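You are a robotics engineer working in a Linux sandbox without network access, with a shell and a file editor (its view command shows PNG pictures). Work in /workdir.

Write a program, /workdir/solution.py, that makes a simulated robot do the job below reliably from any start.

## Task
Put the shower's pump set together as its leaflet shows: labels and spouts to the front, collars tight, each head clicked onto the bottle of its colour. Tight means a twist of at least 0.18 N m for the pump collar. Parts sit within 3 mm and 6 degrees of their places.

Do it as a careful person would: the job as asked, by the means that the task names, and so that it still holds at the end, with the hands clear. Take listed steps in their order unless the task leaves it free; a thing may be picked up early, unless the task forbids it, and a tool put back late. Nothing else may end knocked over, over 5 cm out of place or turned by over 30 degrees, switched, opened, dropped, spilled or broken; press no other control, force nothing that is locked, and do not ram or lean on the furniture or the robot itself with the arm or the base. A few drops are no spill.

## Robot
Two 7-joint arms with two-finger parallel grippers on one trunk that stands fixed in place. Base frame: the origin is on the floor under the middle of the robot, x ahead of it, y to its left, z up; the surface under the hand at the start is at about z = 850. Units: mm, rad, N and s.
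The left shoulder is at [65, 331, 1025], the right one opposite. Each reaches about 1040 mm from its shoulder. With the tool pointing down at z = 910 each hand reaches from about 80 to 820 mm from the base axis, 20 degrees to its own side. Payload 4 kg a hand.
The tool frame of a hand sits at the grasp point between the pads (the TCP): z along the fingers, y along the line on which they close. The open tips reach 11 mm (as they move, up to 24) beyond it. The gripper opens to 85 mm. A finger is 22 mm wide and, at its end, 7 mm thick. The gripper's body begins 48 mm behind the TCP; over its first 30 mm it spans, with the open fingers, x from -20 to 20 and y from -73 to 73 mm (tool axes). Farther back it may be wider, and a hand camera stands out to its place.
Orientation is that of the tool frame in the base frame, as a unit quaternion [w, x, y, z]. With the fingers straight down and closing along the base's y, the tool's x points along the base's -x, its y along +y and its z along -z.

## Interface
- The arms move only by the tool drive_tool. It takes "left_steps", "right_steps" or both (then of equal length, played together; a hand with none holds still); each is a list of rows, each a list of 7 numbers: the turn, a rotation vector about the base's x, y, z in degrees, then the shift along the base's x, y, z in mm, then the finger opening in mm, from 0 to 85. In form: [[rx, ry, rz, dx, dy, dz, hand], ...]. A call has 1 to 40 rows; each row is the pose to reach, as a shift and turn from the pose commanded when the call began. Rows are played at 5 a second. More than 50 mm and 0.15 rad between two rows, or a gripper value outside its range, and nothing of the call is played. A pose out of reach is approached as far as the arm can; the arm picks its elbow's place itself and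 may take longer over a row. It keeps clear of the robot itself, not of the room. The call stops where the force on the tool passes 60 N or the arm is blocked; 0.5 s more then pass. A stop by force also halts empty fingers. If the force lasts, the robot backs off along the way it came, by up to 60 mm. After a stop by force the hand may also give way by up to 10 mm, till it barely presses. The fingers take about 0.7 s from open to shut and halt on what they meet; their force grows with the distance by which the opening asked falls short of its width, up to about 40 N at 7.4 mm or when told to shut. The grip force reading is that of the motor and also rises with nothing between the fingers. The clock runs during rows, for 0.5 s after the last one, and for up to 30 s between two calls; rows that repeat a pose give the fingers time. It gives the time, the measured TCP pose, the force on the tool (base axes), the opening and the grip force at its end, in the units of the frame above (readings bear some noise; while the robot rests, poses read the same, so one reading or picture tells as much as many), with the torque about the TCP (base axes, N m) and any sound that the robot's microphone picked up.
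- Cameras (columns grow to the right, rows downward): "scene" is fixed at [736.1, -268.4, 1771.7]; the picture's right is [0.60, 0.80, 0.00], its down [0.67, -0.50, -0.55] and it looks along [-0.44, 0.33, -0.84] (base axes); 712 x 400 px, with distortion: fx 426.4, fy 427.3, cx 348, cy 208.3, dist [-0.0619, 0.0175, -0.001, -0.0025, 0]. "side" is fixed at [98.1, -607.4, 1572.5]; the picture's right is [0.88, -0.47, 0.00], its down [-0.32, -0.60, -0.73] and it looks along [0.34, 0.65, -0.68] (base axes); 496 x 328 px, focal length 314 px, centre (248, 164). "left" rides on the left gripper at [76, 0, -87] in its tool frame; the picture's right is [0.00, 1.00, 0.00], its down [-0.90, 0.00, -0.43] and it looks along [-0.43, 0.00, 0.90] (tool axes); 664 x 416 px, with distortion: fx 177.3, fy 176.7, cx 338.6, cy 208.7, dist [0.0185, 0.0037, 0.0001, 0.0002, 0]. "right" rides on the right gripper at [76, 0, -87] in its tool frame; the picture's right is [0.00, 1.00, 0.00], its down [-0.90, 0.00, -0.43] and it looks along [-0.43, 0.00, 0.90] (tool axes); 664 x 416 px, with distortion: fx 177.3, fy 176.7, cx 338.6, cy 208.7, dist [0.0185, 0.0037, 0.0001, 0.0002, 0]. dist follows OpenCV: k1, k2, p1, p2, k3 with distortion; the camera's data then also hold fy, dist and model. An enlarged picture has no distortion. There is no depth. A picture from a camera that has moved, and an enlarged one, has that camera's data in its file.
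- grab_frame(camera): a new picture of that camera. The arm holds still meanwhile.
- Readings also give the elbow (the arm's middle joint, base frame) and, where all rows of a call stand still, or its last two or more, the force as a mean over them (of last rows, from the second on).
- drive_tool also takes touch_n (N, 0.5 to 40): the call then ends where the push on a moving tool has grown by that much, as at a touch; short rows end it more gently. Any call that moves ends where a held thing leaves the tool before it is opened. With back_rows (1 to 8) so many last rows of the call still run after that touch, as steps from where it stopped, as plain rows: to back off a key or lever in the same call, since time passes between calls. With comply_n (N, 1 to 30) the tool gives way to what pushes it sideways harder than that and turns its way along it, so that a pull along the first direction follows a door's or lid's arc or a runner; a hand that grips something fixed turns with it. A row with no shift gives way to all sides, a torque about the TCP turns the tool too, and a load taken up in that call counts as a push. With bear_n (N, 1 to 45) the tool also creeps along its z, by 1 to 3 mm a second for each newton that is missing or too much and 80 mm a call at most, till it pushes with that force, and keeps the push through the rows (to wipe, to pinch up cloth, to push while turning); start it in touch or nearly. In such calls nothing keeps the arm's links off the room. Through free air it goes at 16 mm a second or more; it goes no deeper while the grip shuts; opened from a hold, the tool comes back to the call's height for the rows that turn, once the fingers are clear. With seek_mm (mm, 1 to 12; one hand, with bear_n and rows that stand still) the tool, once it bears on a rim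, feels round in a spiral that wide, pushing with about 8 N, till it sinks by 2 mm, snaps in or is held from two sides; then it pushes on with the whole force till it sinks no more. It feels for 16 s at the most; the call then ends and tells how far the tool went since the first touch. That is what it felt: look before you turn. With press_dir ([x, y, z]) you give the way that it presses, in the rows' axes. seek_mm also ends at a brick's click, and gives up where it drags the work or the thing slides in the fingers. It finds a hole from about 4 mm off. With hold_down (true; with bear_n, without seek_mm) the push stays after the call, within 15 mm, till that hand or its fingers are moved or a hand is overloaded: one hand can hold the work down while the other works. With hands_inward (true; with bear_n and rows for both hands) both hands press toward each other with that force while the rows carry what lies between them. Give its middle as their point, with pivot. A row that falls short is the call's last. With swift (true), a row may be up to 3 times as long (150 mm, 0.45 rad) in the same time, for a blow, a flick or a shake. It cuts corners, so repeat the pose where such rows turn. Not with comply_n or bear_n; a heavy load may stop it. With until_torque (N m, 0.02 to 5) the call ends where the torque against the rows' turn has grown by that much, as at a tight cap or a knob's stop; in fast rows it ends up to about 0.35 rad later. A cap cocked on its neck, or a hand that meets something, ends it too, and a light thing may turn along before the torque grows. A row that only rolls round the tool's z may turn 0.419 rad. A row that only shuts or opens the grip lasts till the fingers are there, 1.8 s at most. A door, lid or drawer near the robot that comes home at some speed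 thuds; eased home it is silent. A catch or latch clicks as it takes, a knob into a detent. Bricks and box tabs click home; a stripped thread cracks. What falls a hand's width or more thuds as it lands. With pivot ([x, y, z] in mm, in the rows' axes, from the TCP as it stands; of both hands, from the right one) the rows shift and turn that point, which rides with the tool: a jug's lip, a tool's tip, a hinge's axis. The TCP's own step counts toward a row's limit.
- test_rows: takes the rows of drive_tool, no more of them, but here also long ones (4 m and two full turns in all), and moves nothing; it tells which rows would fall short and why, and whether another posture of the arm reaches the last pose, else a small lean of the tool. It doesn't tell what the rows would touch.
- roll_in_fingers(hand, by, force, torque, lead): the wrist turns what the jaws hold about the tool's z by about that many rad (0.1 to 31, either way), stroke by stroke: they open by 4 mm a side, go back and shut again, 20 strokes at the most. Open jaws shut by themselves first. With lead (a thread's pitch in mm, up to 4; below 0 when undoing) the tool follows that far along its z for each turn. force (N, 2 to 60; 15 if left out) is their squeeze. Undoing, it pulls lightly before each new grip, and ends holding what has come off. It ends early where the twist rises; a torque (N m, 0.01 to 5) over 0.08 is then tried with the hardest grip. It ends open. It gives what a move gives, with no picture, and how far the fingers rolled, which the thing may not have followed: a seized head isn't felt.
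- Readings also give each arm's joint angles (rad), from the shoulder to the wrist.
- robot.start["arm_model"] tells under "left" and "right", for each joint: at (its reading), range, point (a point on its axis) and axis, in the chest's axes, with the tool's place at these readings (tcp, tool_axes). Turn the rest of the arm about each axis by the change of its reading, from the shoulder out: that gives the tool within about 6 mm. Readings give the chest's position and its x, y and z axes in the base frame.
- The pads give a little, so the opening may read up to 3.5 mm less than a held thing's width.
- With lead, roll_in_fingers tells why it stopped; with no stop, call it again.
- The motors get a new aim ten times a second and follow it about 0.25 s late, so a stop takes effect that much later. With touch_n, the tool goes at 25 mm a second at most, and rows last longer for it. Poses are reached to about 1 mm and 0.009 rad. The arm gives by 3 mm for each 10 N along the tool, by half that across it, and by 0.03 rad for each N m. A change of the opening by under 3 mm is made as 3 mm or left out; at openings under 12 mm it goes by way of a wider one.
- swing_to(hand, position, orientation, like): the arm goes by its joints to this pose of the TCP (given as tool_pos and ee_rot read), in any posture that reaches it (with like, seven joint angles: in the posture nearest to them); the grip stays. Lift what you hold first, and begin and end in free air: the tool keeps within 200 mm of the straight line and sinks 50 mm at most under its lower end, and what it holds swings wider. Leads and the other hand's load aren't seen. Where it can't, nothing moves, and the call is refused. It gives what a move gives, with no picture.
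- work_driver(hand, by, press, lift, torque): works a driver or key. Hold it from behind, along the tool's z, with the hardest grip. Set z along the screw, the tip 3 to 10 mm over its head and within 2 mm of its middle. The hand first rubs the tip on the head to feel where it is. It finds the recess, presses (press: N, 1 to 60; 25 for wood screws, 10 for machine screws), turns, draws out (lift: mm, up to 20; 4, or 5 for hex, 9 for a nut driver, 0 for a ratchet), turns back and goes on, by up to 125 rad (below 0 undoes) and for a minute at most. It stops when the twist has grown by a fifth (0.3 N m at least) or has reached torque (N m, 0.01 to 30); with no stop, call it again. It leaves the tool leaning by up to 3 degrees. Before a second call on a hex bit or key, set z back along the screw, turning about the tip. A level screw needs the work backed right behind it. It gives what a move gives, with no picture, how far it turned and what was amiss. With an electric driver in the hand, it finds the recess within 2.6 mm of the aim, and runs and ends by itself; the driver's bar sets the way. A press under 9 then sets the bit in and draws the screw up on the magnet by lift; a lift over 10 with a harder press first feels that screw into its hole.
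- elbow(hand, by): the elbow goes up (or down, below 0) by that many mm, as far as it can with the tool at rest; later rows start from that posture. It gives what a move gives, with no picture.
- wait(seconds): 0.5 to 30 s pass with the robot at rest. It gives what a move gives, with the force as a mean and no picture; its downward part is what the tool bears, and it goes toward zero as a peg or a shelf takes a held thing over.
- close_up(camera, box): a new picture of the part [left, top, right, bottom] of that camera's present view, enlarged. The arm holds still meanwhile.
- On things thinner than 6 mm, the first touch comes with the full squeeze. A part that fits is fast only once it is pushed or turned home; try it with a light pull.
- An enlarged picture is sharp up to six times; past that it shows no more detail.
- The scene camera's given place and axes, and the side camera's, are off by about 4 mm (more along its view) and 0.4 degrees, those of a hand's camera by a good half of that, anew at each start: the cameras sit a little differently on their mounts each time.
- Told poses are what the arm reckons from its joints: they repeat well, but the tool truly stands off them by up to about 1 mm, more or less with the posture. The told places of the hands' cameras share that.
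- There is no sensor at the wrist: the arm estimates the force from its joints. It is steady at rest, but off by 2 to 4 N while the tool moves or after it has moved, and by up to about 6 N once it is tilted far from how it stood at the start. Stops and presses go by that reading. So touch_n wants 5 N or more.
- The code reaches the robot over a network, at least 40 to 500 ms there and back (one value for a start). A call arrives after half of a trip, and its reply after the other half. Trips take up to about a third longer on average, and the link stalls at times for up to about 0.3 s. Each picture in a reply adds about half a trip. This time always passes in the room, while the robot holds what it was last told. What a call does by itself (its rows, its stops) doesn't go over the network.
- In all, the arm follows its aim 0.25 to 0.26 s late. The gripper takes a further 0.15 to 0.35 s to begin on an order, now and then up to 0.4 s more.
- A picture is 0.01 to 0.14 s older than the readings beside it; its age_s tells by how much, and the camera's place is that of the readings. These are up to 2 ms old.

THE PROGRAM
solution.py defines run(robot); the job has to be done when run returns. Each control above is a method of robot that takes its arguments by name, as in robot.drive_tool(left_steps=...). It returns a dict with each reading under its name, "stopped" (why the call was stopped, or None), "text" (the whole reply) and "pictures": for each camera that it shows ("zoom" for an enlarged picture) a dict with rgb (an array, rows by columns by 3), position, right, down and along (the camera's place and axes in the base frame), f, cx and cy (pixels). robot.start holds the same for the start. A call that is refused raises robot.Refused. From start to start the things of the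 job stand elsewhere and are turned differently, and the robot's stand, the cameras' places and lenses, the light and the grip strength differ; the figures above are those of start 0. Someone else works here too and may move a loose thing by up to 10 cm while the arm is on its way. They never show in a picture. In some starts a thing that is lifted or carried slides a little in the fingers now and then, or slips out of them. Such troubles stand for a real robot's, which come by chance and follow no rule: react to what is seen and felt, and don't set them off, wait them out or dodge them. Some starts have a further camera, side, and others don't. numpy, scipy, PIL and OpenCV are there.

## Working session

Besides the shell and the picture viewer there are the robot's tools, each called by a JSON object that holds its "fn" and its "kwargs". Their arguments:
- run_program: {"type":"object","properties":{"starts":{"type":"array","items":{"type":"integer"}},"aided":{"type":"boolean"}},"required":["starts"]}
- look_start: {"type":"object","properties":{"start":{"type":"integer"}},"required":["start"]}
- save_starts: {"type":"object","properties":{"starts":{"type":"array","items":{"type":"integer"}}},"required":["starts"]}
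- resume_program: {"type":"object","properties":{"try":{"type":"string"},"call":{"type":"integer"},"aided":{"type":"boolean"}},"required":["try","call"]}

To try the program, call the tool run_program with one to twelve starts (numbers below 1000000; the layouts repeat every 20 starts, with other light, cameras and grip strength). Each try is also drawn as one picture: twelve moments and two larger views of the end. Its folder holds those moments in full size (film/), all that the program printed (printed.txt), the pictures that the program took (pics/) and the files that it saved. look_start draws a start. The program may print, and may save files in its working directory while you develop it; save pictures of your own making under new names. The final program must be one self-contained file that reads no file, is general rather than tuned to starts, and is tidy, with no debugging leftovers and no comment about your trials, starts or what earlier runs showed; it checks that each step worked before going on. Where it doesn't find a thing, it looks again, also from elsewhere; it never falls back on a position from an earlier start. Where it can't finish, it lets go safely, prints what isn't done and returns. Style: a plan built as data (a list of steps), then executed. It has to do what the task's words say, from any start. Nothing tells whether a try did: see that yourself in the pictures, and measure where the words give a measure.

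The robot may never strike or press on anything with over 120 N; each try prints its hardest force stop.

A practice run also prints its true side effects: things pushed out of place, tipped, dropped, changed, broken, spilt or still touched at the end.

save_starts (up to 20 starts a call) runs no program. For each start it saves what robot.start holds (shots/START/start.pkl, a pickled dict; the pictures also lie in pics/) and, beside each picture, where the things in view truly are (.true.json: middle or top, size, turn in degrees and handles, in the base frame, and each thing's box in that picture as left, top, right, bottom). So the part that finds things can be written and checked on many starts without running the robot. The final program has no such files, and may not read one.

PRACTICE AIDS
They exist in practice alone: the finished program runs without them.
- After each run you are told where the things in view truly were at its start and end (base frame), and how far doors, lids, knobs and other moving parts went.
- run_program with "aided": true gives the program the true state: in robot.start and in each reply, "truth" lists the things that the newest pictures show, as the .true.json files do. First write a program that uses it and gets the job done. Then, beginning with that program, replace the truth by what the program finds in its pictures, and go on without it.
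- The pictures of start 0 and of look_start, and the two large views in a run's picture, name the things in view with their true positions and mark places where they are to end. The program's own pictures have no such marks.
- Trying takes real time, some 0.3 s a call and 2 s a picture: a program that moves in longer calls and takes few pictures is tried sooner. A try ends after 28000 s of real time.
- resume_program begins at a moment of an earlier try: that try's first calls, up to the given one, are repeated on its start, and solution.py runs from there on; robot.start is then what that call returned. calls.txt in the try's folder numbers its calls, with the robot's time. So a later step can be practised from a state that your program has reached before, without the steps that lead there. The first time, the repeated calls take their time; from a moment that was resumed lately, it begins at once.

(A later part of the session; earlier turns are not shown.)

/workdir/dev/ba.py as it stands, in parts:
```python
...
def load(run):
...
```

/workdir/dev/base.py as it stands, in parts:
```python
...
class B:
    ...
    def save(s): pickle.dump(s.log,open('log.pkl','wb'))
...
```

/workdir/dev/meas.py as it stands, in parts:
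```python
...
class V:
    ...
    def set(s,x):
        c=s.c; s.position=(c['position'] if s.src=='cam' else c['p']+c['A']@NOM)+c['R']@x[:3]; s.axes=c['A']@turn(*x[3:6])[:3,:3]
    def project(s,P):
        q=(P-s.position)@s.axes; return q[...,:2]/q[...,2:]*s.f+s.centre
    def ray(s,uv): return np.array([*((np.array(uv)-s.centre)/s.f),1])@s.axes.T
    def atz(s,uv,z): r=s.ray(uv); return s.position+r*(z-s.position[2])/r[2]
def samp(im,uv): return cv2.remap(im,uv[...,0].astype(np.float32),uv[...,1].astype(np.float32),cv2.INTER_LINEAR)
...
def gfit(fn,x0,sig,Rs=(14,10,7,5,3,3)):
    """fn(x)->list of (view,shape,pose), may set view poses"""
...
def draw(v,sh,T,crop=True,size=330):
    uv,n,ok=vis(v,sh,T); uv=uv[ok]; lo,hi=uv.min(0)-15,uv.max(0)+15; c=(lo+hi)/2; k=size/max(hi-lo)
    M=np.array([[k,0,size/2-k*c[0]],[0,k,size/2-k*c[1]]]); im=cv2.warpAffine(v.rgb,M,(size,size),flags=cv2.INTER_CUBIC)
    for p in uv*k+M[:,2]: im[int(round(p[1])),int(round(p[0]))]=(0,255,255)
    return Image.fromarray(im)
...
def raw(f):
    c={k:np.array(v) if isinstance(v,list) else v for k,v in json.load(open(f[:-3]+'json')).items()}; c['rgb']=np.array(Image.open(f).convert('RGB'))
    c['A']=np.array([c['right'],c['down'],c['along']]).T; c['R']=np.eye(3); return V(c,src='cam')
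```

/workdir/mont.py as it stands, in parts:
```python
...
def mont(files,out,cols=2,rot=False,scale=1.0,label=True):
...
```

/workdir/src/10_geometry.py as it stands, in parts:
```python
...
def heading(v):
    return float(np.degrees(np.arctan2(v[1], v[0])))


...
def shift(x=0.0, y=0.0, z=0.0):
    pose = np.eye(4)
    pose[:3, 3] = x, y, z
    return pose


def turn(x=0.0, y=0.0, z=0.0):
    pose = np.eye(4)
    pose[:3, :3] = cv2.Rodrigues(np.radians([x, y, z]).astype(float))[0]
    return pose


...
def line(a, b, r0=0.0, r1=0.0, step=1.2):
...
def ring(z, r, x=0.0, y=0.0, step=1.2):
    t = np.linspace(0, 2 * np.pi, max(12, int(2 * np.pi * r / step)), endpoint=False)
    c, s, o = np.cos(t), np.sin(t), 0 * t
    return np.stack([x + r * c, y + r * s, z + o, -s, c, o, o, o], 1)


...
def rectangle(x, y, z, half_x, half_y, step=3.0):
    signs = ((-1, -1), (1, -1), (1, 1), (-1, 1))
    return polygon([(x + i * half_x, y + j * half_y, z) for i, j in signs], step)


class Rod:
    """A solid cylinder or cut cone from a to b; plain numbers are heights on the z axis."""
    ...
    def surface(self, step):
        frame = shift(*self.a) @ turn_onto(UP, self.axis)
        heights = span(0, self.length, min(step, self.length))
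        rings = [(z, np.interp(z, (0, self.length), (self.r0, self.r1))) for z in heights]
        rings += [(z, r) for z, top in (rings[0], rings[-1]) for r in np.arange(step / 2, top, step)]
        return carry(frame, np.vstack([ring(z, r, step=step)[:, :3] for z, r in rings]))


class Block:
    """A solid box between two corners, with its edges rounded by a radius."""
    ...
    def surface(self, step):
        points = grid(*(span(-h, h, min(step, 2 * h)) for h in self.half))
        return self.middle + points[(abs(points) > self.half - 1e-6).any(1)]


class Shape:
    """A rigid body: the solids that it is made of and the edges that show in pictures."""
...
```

View /workdir/v/a.png

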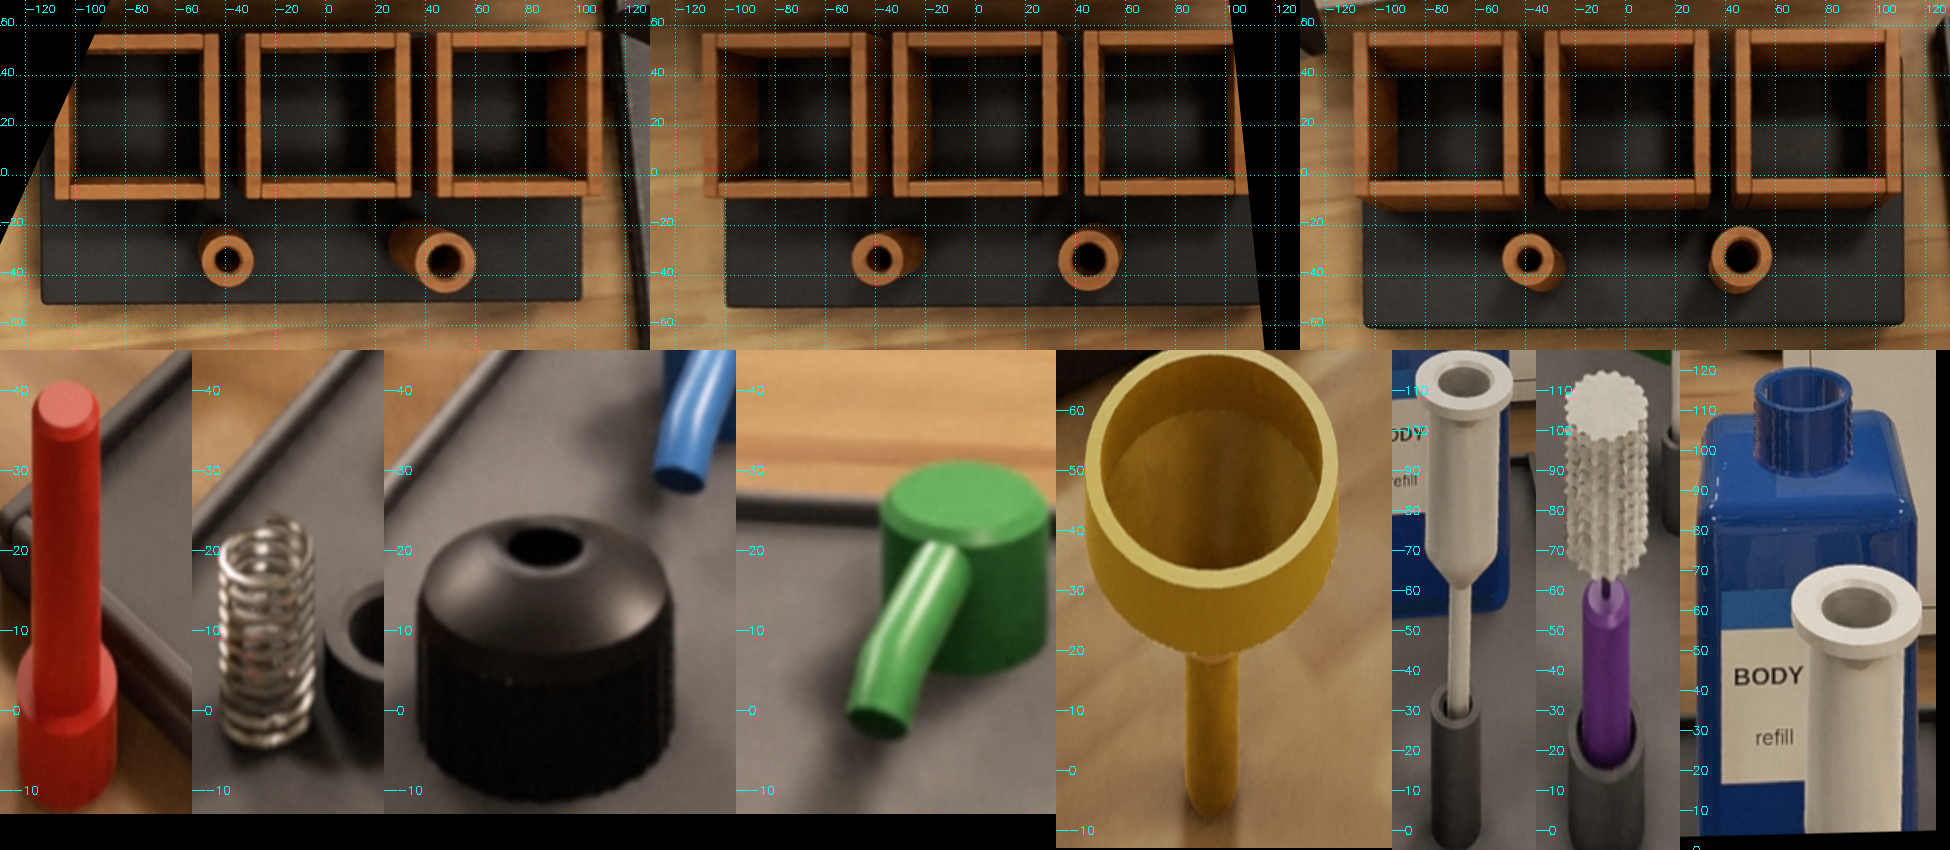

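```bash
cd /workdir; cat > dev/m2.py <<'EOF'
from meas import *
import functools
cal=pickle.load(open('dev/cal6.pkl','rb'))
def caddy(pitch,py,o,i,zp,zb,fx,fy,fz,fr,fi,bx,by,bz,br,bi,hx,hy):
    so=[Block((-hx,-hy,0),(hx,hy,zb),2),Rod((fx,fy,zb),(fx,fy,fz),fr),Rod((bx,by,zb),(bx,by,bz),br)]; e=[ring(fz,fr,fx,fy),ring(fz,fi,fx,fy),ring(bz,br,bx,by),ring(bz,bi,bx,by)]
    for x in(-pitch,0,pitch):
        e+=[rectangle(x,py,zp,o,o),rectangle(x,py,zp,i,i)]; so+=[Block((x-o,py-o,zb),(x+o,py+o,zp))]
    return Shape(so,e)
def bottle(w,h,rr,top,nr,ni): return Shape([Block((-w,-w,0),(w,w,h),rr),Rod(h,top,nr)],[ring(top,nr),ring(top,ni),ring(h,nr)])
def barrel(fr,ft,ri,rc,zc,rb,z1,z2,rt): H=110.5; return Shape([Rod(H-ft,H,fr),Rod(z1,H-ft,rb),Rod(z2,z1,rt,rb),Rod(32,z2,rt)],[ring(H,fr),ring(H-ft,fr),ring(H,rc),ring(z1,rb)])
def brush(rb,z1,z2,rh): return Shape([Rod(z1,106,rb),Rod(25,z2,rh)],[ring(106,rb),ring(z1,rb)])
def funnel(H,r,ri,z1): return Shape([Rod(z1,H,r),Rod(24,z1,4.5,r),Rod(0,24,4.5)],[ring(H,r),ring(H,ri),ring(z1,r)])
def collar(r,z1,H,rh,r0): return Shape([Rod(0,z1,r),Rod(z1,H,r-1,7)],[ring(0,r0),ring(z1,r),ring(H,rh)])
def piston(rf,zf,rs,zs,H,rt): return Shape([Rod(0,zf,rf),Rod(zf,zs,rs),Rod(zs,H,rs,rt)],[ring(0,rf),ring(zf,rf),ring(zs,rs),ring(H,rt)])
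def finger(w,x,xf,tip,t,rub,dy):
    z=tip+np.sqrt(57.5**2-(w/2-5.7)**2)-57.5; e=[]
    for s in(-1,1):
        y=w/2+dy
        e+=[line((-xf,s*y,z-5),(-xf,s*y,z-25)),line((-7,s*y,z),(7,s*y,z)),line((x,s*(y+1.5),z),(x,s*(y+6),z),step=.4),line((x,s*(y+t),z),(x,s*(y+t),z-17)),line((x,s*(y+rub),z-3),(x,s*(y+rub),z-25))]
    return Shape([Rod(-100,-99,1)],e)
D=dict(caddy=[76,24,33,27,40,14,-40,-34,36,10.5,6,45,-34,44,11.5,7,120,60],bottle=[26,100,4,114,12,10],barrel=[12,2.5,6.5,7.4,1,9,70,62,2.75],brush=[9.7,68,60,5.5],funnel=[56,21,18.5,46],collar=[16,15,21,4.7,16],piston=[6,10,4.1,43,44,3.3],finger=[11,11,24.5,7,1,0])
fn={k:functools.lru_cache(200)(globals()[k]) for k in D}
Shape.surface=lambda s,step:np.vstack([q.surface(30) for q in s.solids])
NM=dict(caddy='shower caddy base',barrel='pump barrel',brush='bottle brush',funnel='refill funnel',collar='pump collar',piston='pump piston')
if __name__=='__main__':
  ims=[]; out={}
  for run in sorted(glob.glob('runs/006_*')):
    L=load(run); T={}
    for t in pickle.load(open(run+'/log.pkl','rb'))[0][2]['truth']: T.setdefault(t['name'],[]).append(t)
    if '14' in run: T['pump collar'][0]['centre']=[434,-226,865]
    for h,objs in (('left',[('bottle','empty body wash bottle',0,22,25),('bottle','empty shampoo bottle',0,25,28),('barrel',0,0,28,31),('brush',0,0,31,34),('funnel',0,0,34,37),('caddy',0,0,37,45)]),('right',[('collar',0,0,46,49),('piston',0,1,49,52)])):
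      for src in sys.argv[1:]:
        x0=list(cal[run,h]); sig=[1,1,.5,.3,.3,.3]; I={}; items=[]
        for k in sorted({o[0] for o in objs}|{'finger'}): I[k]=slice(len(x0),len(x0)+len(D[k])); x0+=list(np.array(D[k])+np.random.rand(len(D[k]))*.02); sig+=[.5]*len(D[k])
        for k,n,i,a,b in objs:
            t=T[n or NM[k]][i]; items.append((k,len(x0),[V(c,src=src) for c in L[a:b]])); x0+=[*t['centre'][:2],t['foot_top_z'][0],0,0,t['yaw']]; tl=1 if k in('barrel','brush') else .001; sig+=[2,2,.3,tl,tl,1 if k in('caddy','bottle') else .001]
        fv=[V(c,src=src) for c in L[:22] if c['hand']==h and c['f']>500]
        def F(x):
            o=[]
            for k,j,vs in items:
                for v in vs: v.set(x); o.append((v,fn[k](*x[I[k]]),shift(*x[j:j+3])@turn(*x[j+3:j+5])@turn(z=x[j+5])))
            for v in fv:
                v.set(x); P=np.eye(4); P[:3,:3]=v.c['A']@np.array([[0,1,0],[-.903,0,-.43],[-.43,0,.903]])/1.00015; P[:3,3]=v.c['p']; o.append((v,fn['finger'](v.c['op'],*x[I['finger']]),P))
            return o
        x,m=gfit(F,x0,sig,(12,8,5,3,3)); print(run,h,src,'cal',x[:6],'was',cal[run,h],'med',round(m,3)); out[run,h]=x[:6]
        if src=='tool':
            for k in I: print('   ',k,x[I[k]])
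            print('    pos',*[x[j:j+3]-x0[j:j+3] for k,j,vs in items])
            if run[-1]=='0':
                o=F(x); ims+=[draw(*o[i]) for i in ((3,6,12,17,-3,-1) if h=='left' else (0,3,-3,-1))]
  mont(ims,'v/a.png',5); pickle.dump(out,open('dev/cal6b.pkl','wb'))
EOF
rm v/a.png; time python3 dev/m2.py cam tool
```

```text
runs/006_start0 left cam cal [ 0.71 -1.05  0.61  0.   -0.37  0.58] was [-0.26 -2.52  0.47  0.11 -0.01  0.02] med 0.246
runs/006_start0 left tool cal [ 0.27 -1.96  0.09  0.03 -0.09  0.06] was [-0.26 -2.52  0.47  0.11 -0.01  0.02] med 0.242
    barrel [12.33  0.11  6.51  6.56  1.01  9.11 69.13 62.    2.69]
    bottle [ 25.78  98.44   5.63 113.52  12.44   9.52]
    brush [10.5  68.06 60.01  6.06]
    caddy [ 76.02  24.23  32.68  26.93  40.59  15.33 -40.17 -33.72  38.46  10.3    5.05  44.98 -33.84  43.2   11.77   6.59 120.42  60.28]
    finger [11.27 10.43 23.89  6.61  1.57 -0.08]
    funnel [55.93 21.04 18.52 45.83]
    pos [-0.7  -0.44 -0.58] [-0.44 -0.35 -0.26] [-0.41  0.97 -0.72] [ 0.19 -0.45  0.12] [ 0.44 -0.06 -0.1 ] [ 0.09 -0.82  1.25]
runs/006_start0 right cam cal [-3.44 -0.45  6.64 -0.08 -0.04  0.17] was [-3.27 -1.64  6.55  0.01  0.34 -0.18] med 0.586
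runs/006_start0 right tool cal [-3.95 -1.52  7.    0.03  0.22 -0.09] was [-3.27 -1.64  6.55  0.01  0.34 -0.18] med 0.435
    collar [15.57 16.85 19.38  4.66 16.11]
    finger [10.15 10.41 23.9   7.19  2.04 -0.53]
    piston [ 6.07  8.88  4.06 43.5  43.83  3.34]
    pos [-0.52 -0.11 -0.1 ] [-0.52 -0.35  0.04]
runs/006_start14 left cam cal [-3.16 -2.05  3.02  0.09 -0.    0.76] was [-3.56 -3.14  2.56  0.09  0.32  0.15] med 0.323
runs/006_start14 left tool cal [-3.62 -2.72  2.67  0.11  0.24  0.28] was [-3.56 -3.14  2.56  0.09  0.32  0.15] med 0.313
    barrel [12.36  0.1   6.52  6.82  1.01  9.21 69.36 62.    2.75]
    bottle [ 25.77  98.37   5.63 114.8   12.44  10.18]
    brush [10.58 67.9  60.01  6.14]
    caddy [ 76.08  23.85  32.77  26.84  40.56  15.56 -40.34 -33.93  37.58  10.41   4.84  45.03 -34.14  43.02  11.86   6.24 120.33  60.09]
    finger [11.19 10.3  24.17  6.7   1.54  0.  ]
    funnel [55.92 21.06 18.47 45.64]
    pos [ 0.22 -0.43 -0.23] [ 0.2  -0.19 -0.51] [-1.    0.88 -0.24] [ 0.05 -0.17 -0.02] [ 0.33 -0.19 -0.17] [-0.28 -0.23  1.1 ]
runs/006_start14 right cam cal [-1.15  2.11  3.24 -0.1  -0.53  0.64] was [-1.04  0.57  3.56 -0.15 -0.15  0.24] med 0.527
runs/006_start14 right tool cal [-0.76  0.62  2.82 -0.21 -0.04  0.21] was [-1.04  0.57  3.56 -0.15 -0.15  0.24] med 0.307
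    collar [15.85 13.83 20.94  4.75 15.78]
    finger [10.78 10.94 25.12  6.63  1.55 -0.  ]
    piston [ 6.05  9.95  4.11 42.92 44.24  3.47]
    pos [-0.15  0.55 -0.2 ] [-0.31  0.54  0.16]
runs/006_start8 left cam cal [ 0.37 -0.41  0.16  0.01 -0.01  0.35] was [ 0.1  -0.66  1.18 -0.    0.08  0.12] med 0.283
runs/006_start8 left tool cal [-0.79 -0.47  0.51  0.14  0.06  0.06] was [ 0.1  -0.66  1.18 -0.    0.08  0.12] med 0.297
    barrel [12.15  0.09  6.5   6.93  1.02  9.03 69.29 62.    2.71]
    bottle [ 25.67 100.74   5.94 113.93  12.38  10.11]
    brush [10.49 67.91 60.01  6.06]
    caddy [ 75.48  23.85  32.55  26.67  40.03  15.22 -39.85 -33.86  38.04  10.28   4.86  44.79 -33.73  42.54  11.71   6.51 119.49  59.73]
    finger [10.29 10.18 23.18  7.23  2.11 -0.52]
    funnel [55.41 20.89 18.33 45.33]
    pos [ 0.1  -0.05 -0.01] [-0.    0.14 -0.08] [-1.07  1.25 -0.8 ] [-0.29  0.37 -0.22] [-0.05  0.14 -0.46] [-0.34  0.47  0.85]
runs/006_start8 right cam cal [-1.35  2.53  3.76 -0.25 -0.43  0.21] was [-1.21  1.33  4.38 -0.08 -0.21  0.24] med 0.443
runs/006_start8 right tool cal [-2.17  0.63  4.43 -0.17  0.26  0.15] was [-1.21  1.33  4.38 -0.08 -0.21  0.24] med 0.435
    collar [14.79 16.1  20.17  4.75 15.7 ]
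    finger [10.32 10.88 24.07  8.1   1.76 -0.89]
    piston [ 6.05  8.9   4.09 43.71 43.72  4.03]
    pos [-0.28 -0.19  0.08] [-0.34 -0.6  -0.21]
real	0m29.822s
user	0m35.510s
sys	0m0.327s
```

View /workdir/v/a.png

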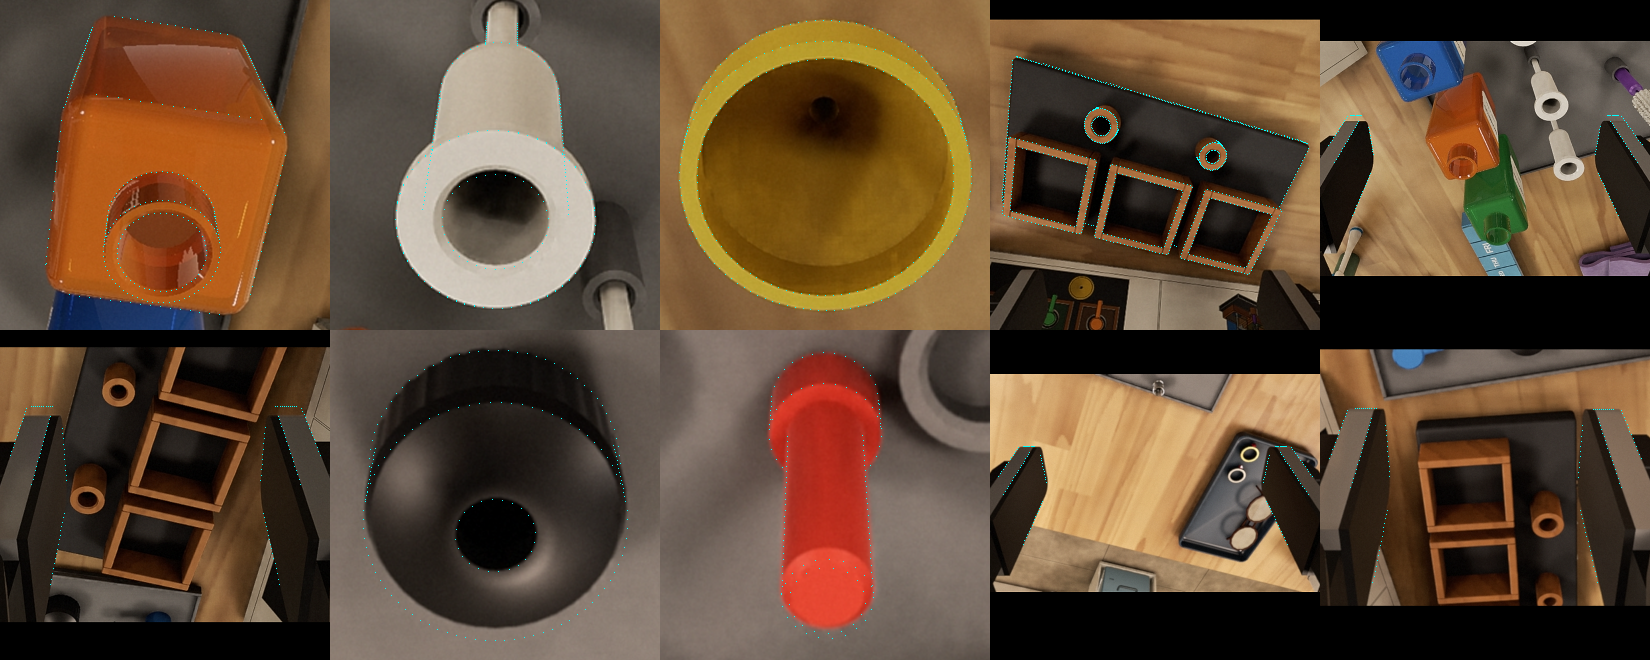

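```bash
cd /workdir; cat > dev/m3.py <<'EOF'
from m2 import *
import m2
cal=pickle.load(open('dev/cal6b.pkl','rb'))
def barrel(fr,ri,zc,rb,z1,rt): H=110.5; return Shape([Rod(H-2,H,fr),Rod(z1,H-2,rb),Rod(62,z1,rt,rb),Rod(32,62,rt)],[ring(H,fr),ring(H-zc*0,ri),ring(z1,rb)])
def collar(r,z1,z2,r2,H,rh): return Shape([Rod(0,z1,r),Rod(z1,z2,r,r2),Rod(z2,H,r2,7)],[ring(0,r),ring(z2,r2),ring(H,rh)])
def head(r,z1,H,rt,rs,za,lb,zb,lc,zc): return Shape([Rod(0,z1,r),Rod(z1,H,r,rt),Rod((0,-8,za),(0,-lb,zb),rs),Rod((0,-lb,zb),(0,-lc,zc),rs)],[ring(0,r),ring(z1,r),ring(H,rt),line((-2,-lc-1.1,zc+2.8),(2,-lc-1.1,zc+2.8))])
D.update(caddy=[76,24,32.7,26.85,41.7,16,-40,-34,40,10.3,4.9,45,-34,44,11.8,6.4,120,60],bottle=[25.8,100,6,114,12.4,10],barrel=[12.2,6.5,1,9.1,69.5,2.7],brush=[10.4,68,60,6],funnel=[56,21,18.5,46],collar=[15.85,14,16,15,21,4.75],piston=[6.05,10,4.1,43,44,3.3],finger=[11,10.4,23,6.7,1.5,0],head=[10.5,20,22,9.3,3.6,16,24,15,35,10.5])
for k in('barrel','collar','head'): fn[k]=functools.lru_cache(200)(globals()[k])
ims=[]; out={}
for run in sorted(glob.glob('runs/006_*')):
    L=load(run); T={}
    for t in pickle.load(open(run+'/log.pkl','rb'))[0][2]['truth']: T.setdefault(t['name'],[]).append(t)
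    if '14' in run: T['pump collar'][0]['centre']=[434,-226,865]
    for h,objs in (('left',[('bottle','empty body wash bottle',0,22,25),('bottle','empty shampoo bottle',0,25,28),('barrel',0,0,28,31),('brush',0,0,31,34),('funnel',0,0,34,37),('caddy',0,0,37,45)]),('right',[('collar',0,0,46,49),('piston',0,1,49,52)])):
      best=None
      for dz in ((0,) if h=='left' else (-2,-1,0,1)):
        x0=list(cal[run,h]+[0,0,dz,0,0,0]); sig=[1,1,1,.1,.1,.1]; I={}; items=[]
        for k in sorted({o[0] for o in objs}): I[k]=slice(len(x0),len(x0)+len(D[k])); x0+=list(np.array(D[k])+np.random.rand(len(D[k]))*.02); sig+=[.01 if k in('caddy','funnel') else .05]*len(D[k])
        for k,n,i,a,b in objs:
            t=T[n or NM[k]][i]; items.append((k,len(x0),[V(c) for c in L[a:b]])); x0+=[*t['centre'][:2],t['foot_top_z'][0],0,0,t['yaw']]; tl=1 if k in('barrel','brush') else .001; sig+=[2,2,.03,tl,tl,1 if k in('caddy','bottle') else .001]
        def F(x):
            o=[]
            for k,j,vs in items:
                for v in vs: v.set(x); o.append((v,fn[k](*x[I[k]]),shift(*x[j:j+3])@turn(*x[j+3:j+5])@turn(z=x[j+5])))
            return o
        x,m=gfit(F,x0,sig,(12,8,5,3,3))
        if best is None or m<best[1]: best=x,m
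      x,m=best; out[run,h]=x[:6]; print(run,h,'cal',x[:6],'was',cal[run,h],'med',round(m,3))
      for k in I:
        if k not in('caddy','funnel'): print('   ',k,x[I[k]])
      fv=[V(c,x[:6]) for c in L[:22] if c['hand']==h and c['f']>500]
      def G(y):
        o=[]
        for v in fv:
            P=np.eye(4); P[:3,:3]=v.c['A']@np.array([[0,1,0],[-.903,0,-.43],[-.43,0,.903]])/1.00015; P[:3,3]=v.c['p']; o.append((v,fn['finger'](v.c['op'],*y[:6]),P@shift(0,y[6],y[7]*(v.c['op']>60))))
        return o
      y,m=gfit(G,[*D['finger'],0,0],[.05,.1,2,.1,.1,.1,1,.5],(16,12,8,5,3)); print('    finger',y,round(m,2),[v.c['op'] for v in fv])
      if h=='right':
        vs=[V(c,x[:6]) for c in L[45:46]+[c for c in L[11:22] if c['f']<450]]; v=vs[0]; hsv=cv2.cvtColor(v.rgb,cv2.COLOR_RGB2HSV); mk=((abs(hsv[...,0].astype(int)-52)<15)&(hsv[...,1]>70)).astype(np.uint8)
        dt=cv2.distanceTransform(mk,2,5); c=np.unravel_index(dt.argmax(),dt.shape)[::-1]; lab=cv2.connectedComponents(mk)[1]; ys,xs=np.nonzero(lab==lab[c[1],c[0]]); k=np.hypot(xs-c[0],ys-c[1]).argmax(); p=v.atz(c,867); q=v.atz((xs[k],ys[k]),866)
        H=lambda z:[(v,fn['head'](*z[3:]),shift(z[0],z[1],855)@turn(z=z[2])) for v in vs]
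        z,m=gfit(H,[p[0],p[1],heading(q-p)+90,*(np.array(D['head'])+np.random.rand(10)*.02)],[3,3,5]+[.15]*10,(10,7,5,3,3)); print('    head',z,round(m,2))
        if run[-1]=='8': o=F(x); ims+=[draw(*o[0]),draw(*o[3]),draw(*H(z)[0]),draw(*G(y)[0]),draw(*G(y)[2])]
mont(ims,'v/a.png',5); pickle.dump(out,open('dev/cal6c.pkl','wb'))
EOF
rm v/a.png; time python3 dev/m3.py
```

```text
runs/006_start0 left cal [-0.12 -2.2   0.1   0.12 -0.03  0.08] was [ 0.27 -1.96  0.09  0.03 -0.09  0.06] med 0.339
    barrel [12.24  6.51  1.    9.1  69.5   2.7 ]
    bottle [ 25.88 100.01   6.   114.04  12.37   9.94]
    brush [10.46 68.02 60.    6.04]
    finger [11.01 10.52 23.75  6.68  1.63 -0.13 -0.13  0.11] 0.11 [85.2, 85.2, 40.4]
runs/006_start0 right cal [-3.48 -1.74  4.73  0.02  0.3  -0.05] was [-3.95 -1.52  7.    0.03  0.22 -0.09] med 0.436
    collar [15.87 14.01 16.01 14.97 21.    4.75]
    piston [ 6.09 10.02  4.1  43.01 44.01  3.3 ]
    finger [10.92 10.48 21.36  6.72  1.53 -0.21 -0.12  2.87] 0.23 [85.2, 85.2, 40.4]
    head [ 445.36 -189.51  256.58   10.27   19.91   21.96    9.37    3.26   15.98   24.     14.95   35.     10.48] 0.78
runs/006_start14 left cal [-3.88 -2.63  2.7   0.15  0.22  0.24] was [-3.62 -2.72  2.67  0.11  0.24  0.28] med 0.418
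    barrel [12.31  6.51  1.    9.15 69.5   2.73]
    bottle [ 25.85 100.     6.   114.05  12.41   9.99]
    brush [10.52 68.02 60.02  6.06]
    finger [11.   10.44 24.21  6.72  1.55 -0.02  0.08 -0.01] 0.13 [85.1, 85.1, 40.3]
runs/006_start14 right cal [-0.79  0.85  2.62 -0.18 -0.1   0.18] was [-0.76  0.62  2.82 -0.21 -0.04  0.21] med 0.418
    collar [15.9  14.02 16.01 14.97 21.    4.76]
    piston [ 6.07 10.02  4.12 43.02 44.    3.3 ]
    finger [10.92 10.53 21.85  6.7   1.6  -0.12  0.13  2.75] 0.25 [85.1, 85.1, 40.3]
    head [ 543.31 -287.8   259.36   10.35   19.9    21.9     9.32    3.51   15.97   23.99   14.93   35.01   10.5 ] 0.7
runs/006_start8 left cal [-0.23 -0.06 -1.44  0.09 -0.02  0.01] was [-0.79 -0.47  0.51  0.14  0.06  0.06] med 0.414
    barrel [12.25  6.5   1.    9.08 69.51  2.72]
    bottle [ 25.78 100.     6.01 114.01  12.42   9.99]
    brush [10.46 68.   60.02  6.03]
    finger [10.98 10.48 23.81  6.71  1.58 -0.09  0.27 -0.  ] 0.2 [85.1, 85.1, 40.0]
runs/006_start8 right cal [-1.48  1.22  3.19 -0.19  0.09  0.06] was [-2.17  0.63  4.43 -0.17  0.26  0.15] med 0.456
    collar [15.84 14.01 16.03 14.94 21.    4.77]
    piston [ 6.06 10.01  4.13 43.01 44.    3.33]
    finger [11.06 10.45 22.66  6.69  1.67 -0.13 -0.32 -0.05] 0.3 [85.1, 85.1, 40.5]
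    head [ 494.88 -287.46  260.39   10.42   19.99   22.06    9.64    3.46   15.99   24.01   15.     35.01   10.52] 1.03
real	0m16.669s
user	0m18.235s
sys	0m0.344s
```

View /workdir/v/a.png

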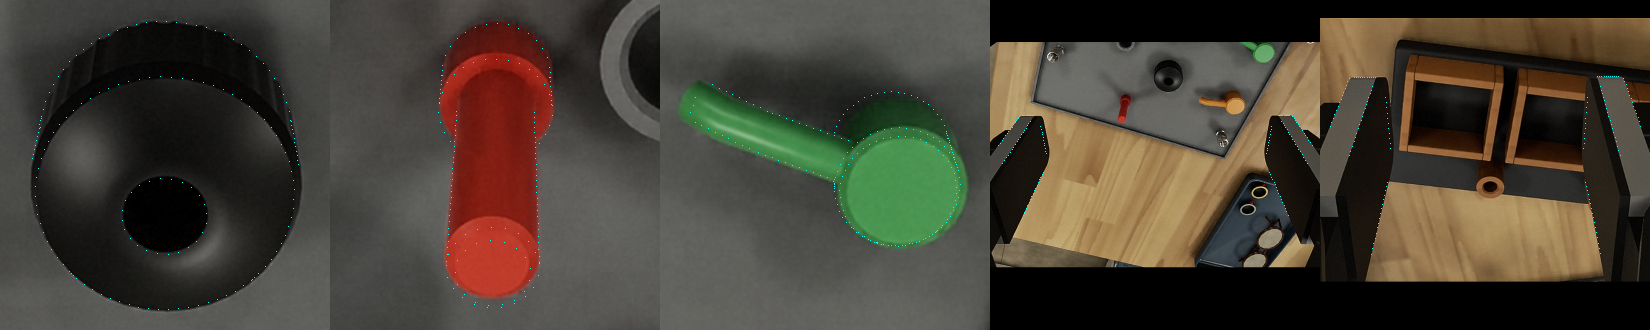

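```bash
cd /workdir; cat > dev/m4.py <<'EOF'
from meas import *
cal=pickle.load(open('dev/cal6c.pkl','rb')); run='runs/006_start0'; L=load(run)
vs=[V(c,cal[run,c['hand']]) for c in L if c['f']<450]
k=1.6;a,b=np.meshgrid(np.arange(580,-400,-1/k),np.arange(580,180,-1/k)); P=np.stack([b,a,0*a+857],-1); S=[]
for v in vs:
    uv=v.project(P); im=samp(v.rgb,uv).astype(float); im[~((uv>1).all(-1)&(uv<[662,413]).all(-1)&((P-v.position)@v.axes[:,2]>0))]=np.nan; S.append(im)
im=np.nan_to_num(np.nanmedian(S,0)).astype(np.uint8)
for y in range(-350,580,50): cv2.putText(im,str(y),(int((580-y)*k),12),0,.4,(0,255,255)); im[::5,int((580-y)*k)]=(0,255,255)
for x in range(200,580,50): cv2.putText(im,str(x),(0,int((580-x)*k)),0,.4,(0,255,255)); im[int((580-x)*k),::5]=(0,255,255)
Image.fromarray(im).save('v/a.png')
# leaflet corners, read off two earlier close-ups
s=raw('runs/003_start0/pics/001_zoom.png'); r=raw('runs/004_start0/pics/003_zoom.png')
def tri(a,ua,b,ub):
    u,w=a.ray(ua),b.ray(ub); t=np.linalg.lstsq(np.c_[u,-w],b.position-a.position,rcond=None)[0]; return a.position+t[0]*u,b.position+t[1]*w
print(tri(s,(377/2,44/2),r,(663-44,414-70)),tri(s,(718/2,285/2),r,(663-480,414-70)), s.atz((233/2,345/2),850),s.atz((485/2,636/2),850))
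r=raw('runs/003_start0/pics/005_zoom.png'); print(r.atz((663-203/2,414-426/2),851),r.atz((663-905/2,414-420/2),851))
EOF
python3 dev/m4.py 2>&1 | grep -v -i warn
```

```text
  im=np.nan_to_num(np.nanmedian(S,0)).astype(np.uint8)
(array([ 659.7 ,  313.21, 1109.52]), array([ 657.44,  316.46, 1113.22])) (array([ 675.97, -101.35, 1101.66]), array([ 678.81,  -92.49, 1114.66])) [509.06 306.05 850.  ] [ 515.26 -111.22  850.  ]
[509.17 310.93 851.  ] [ 515.4  -113.63  851.  ]
```

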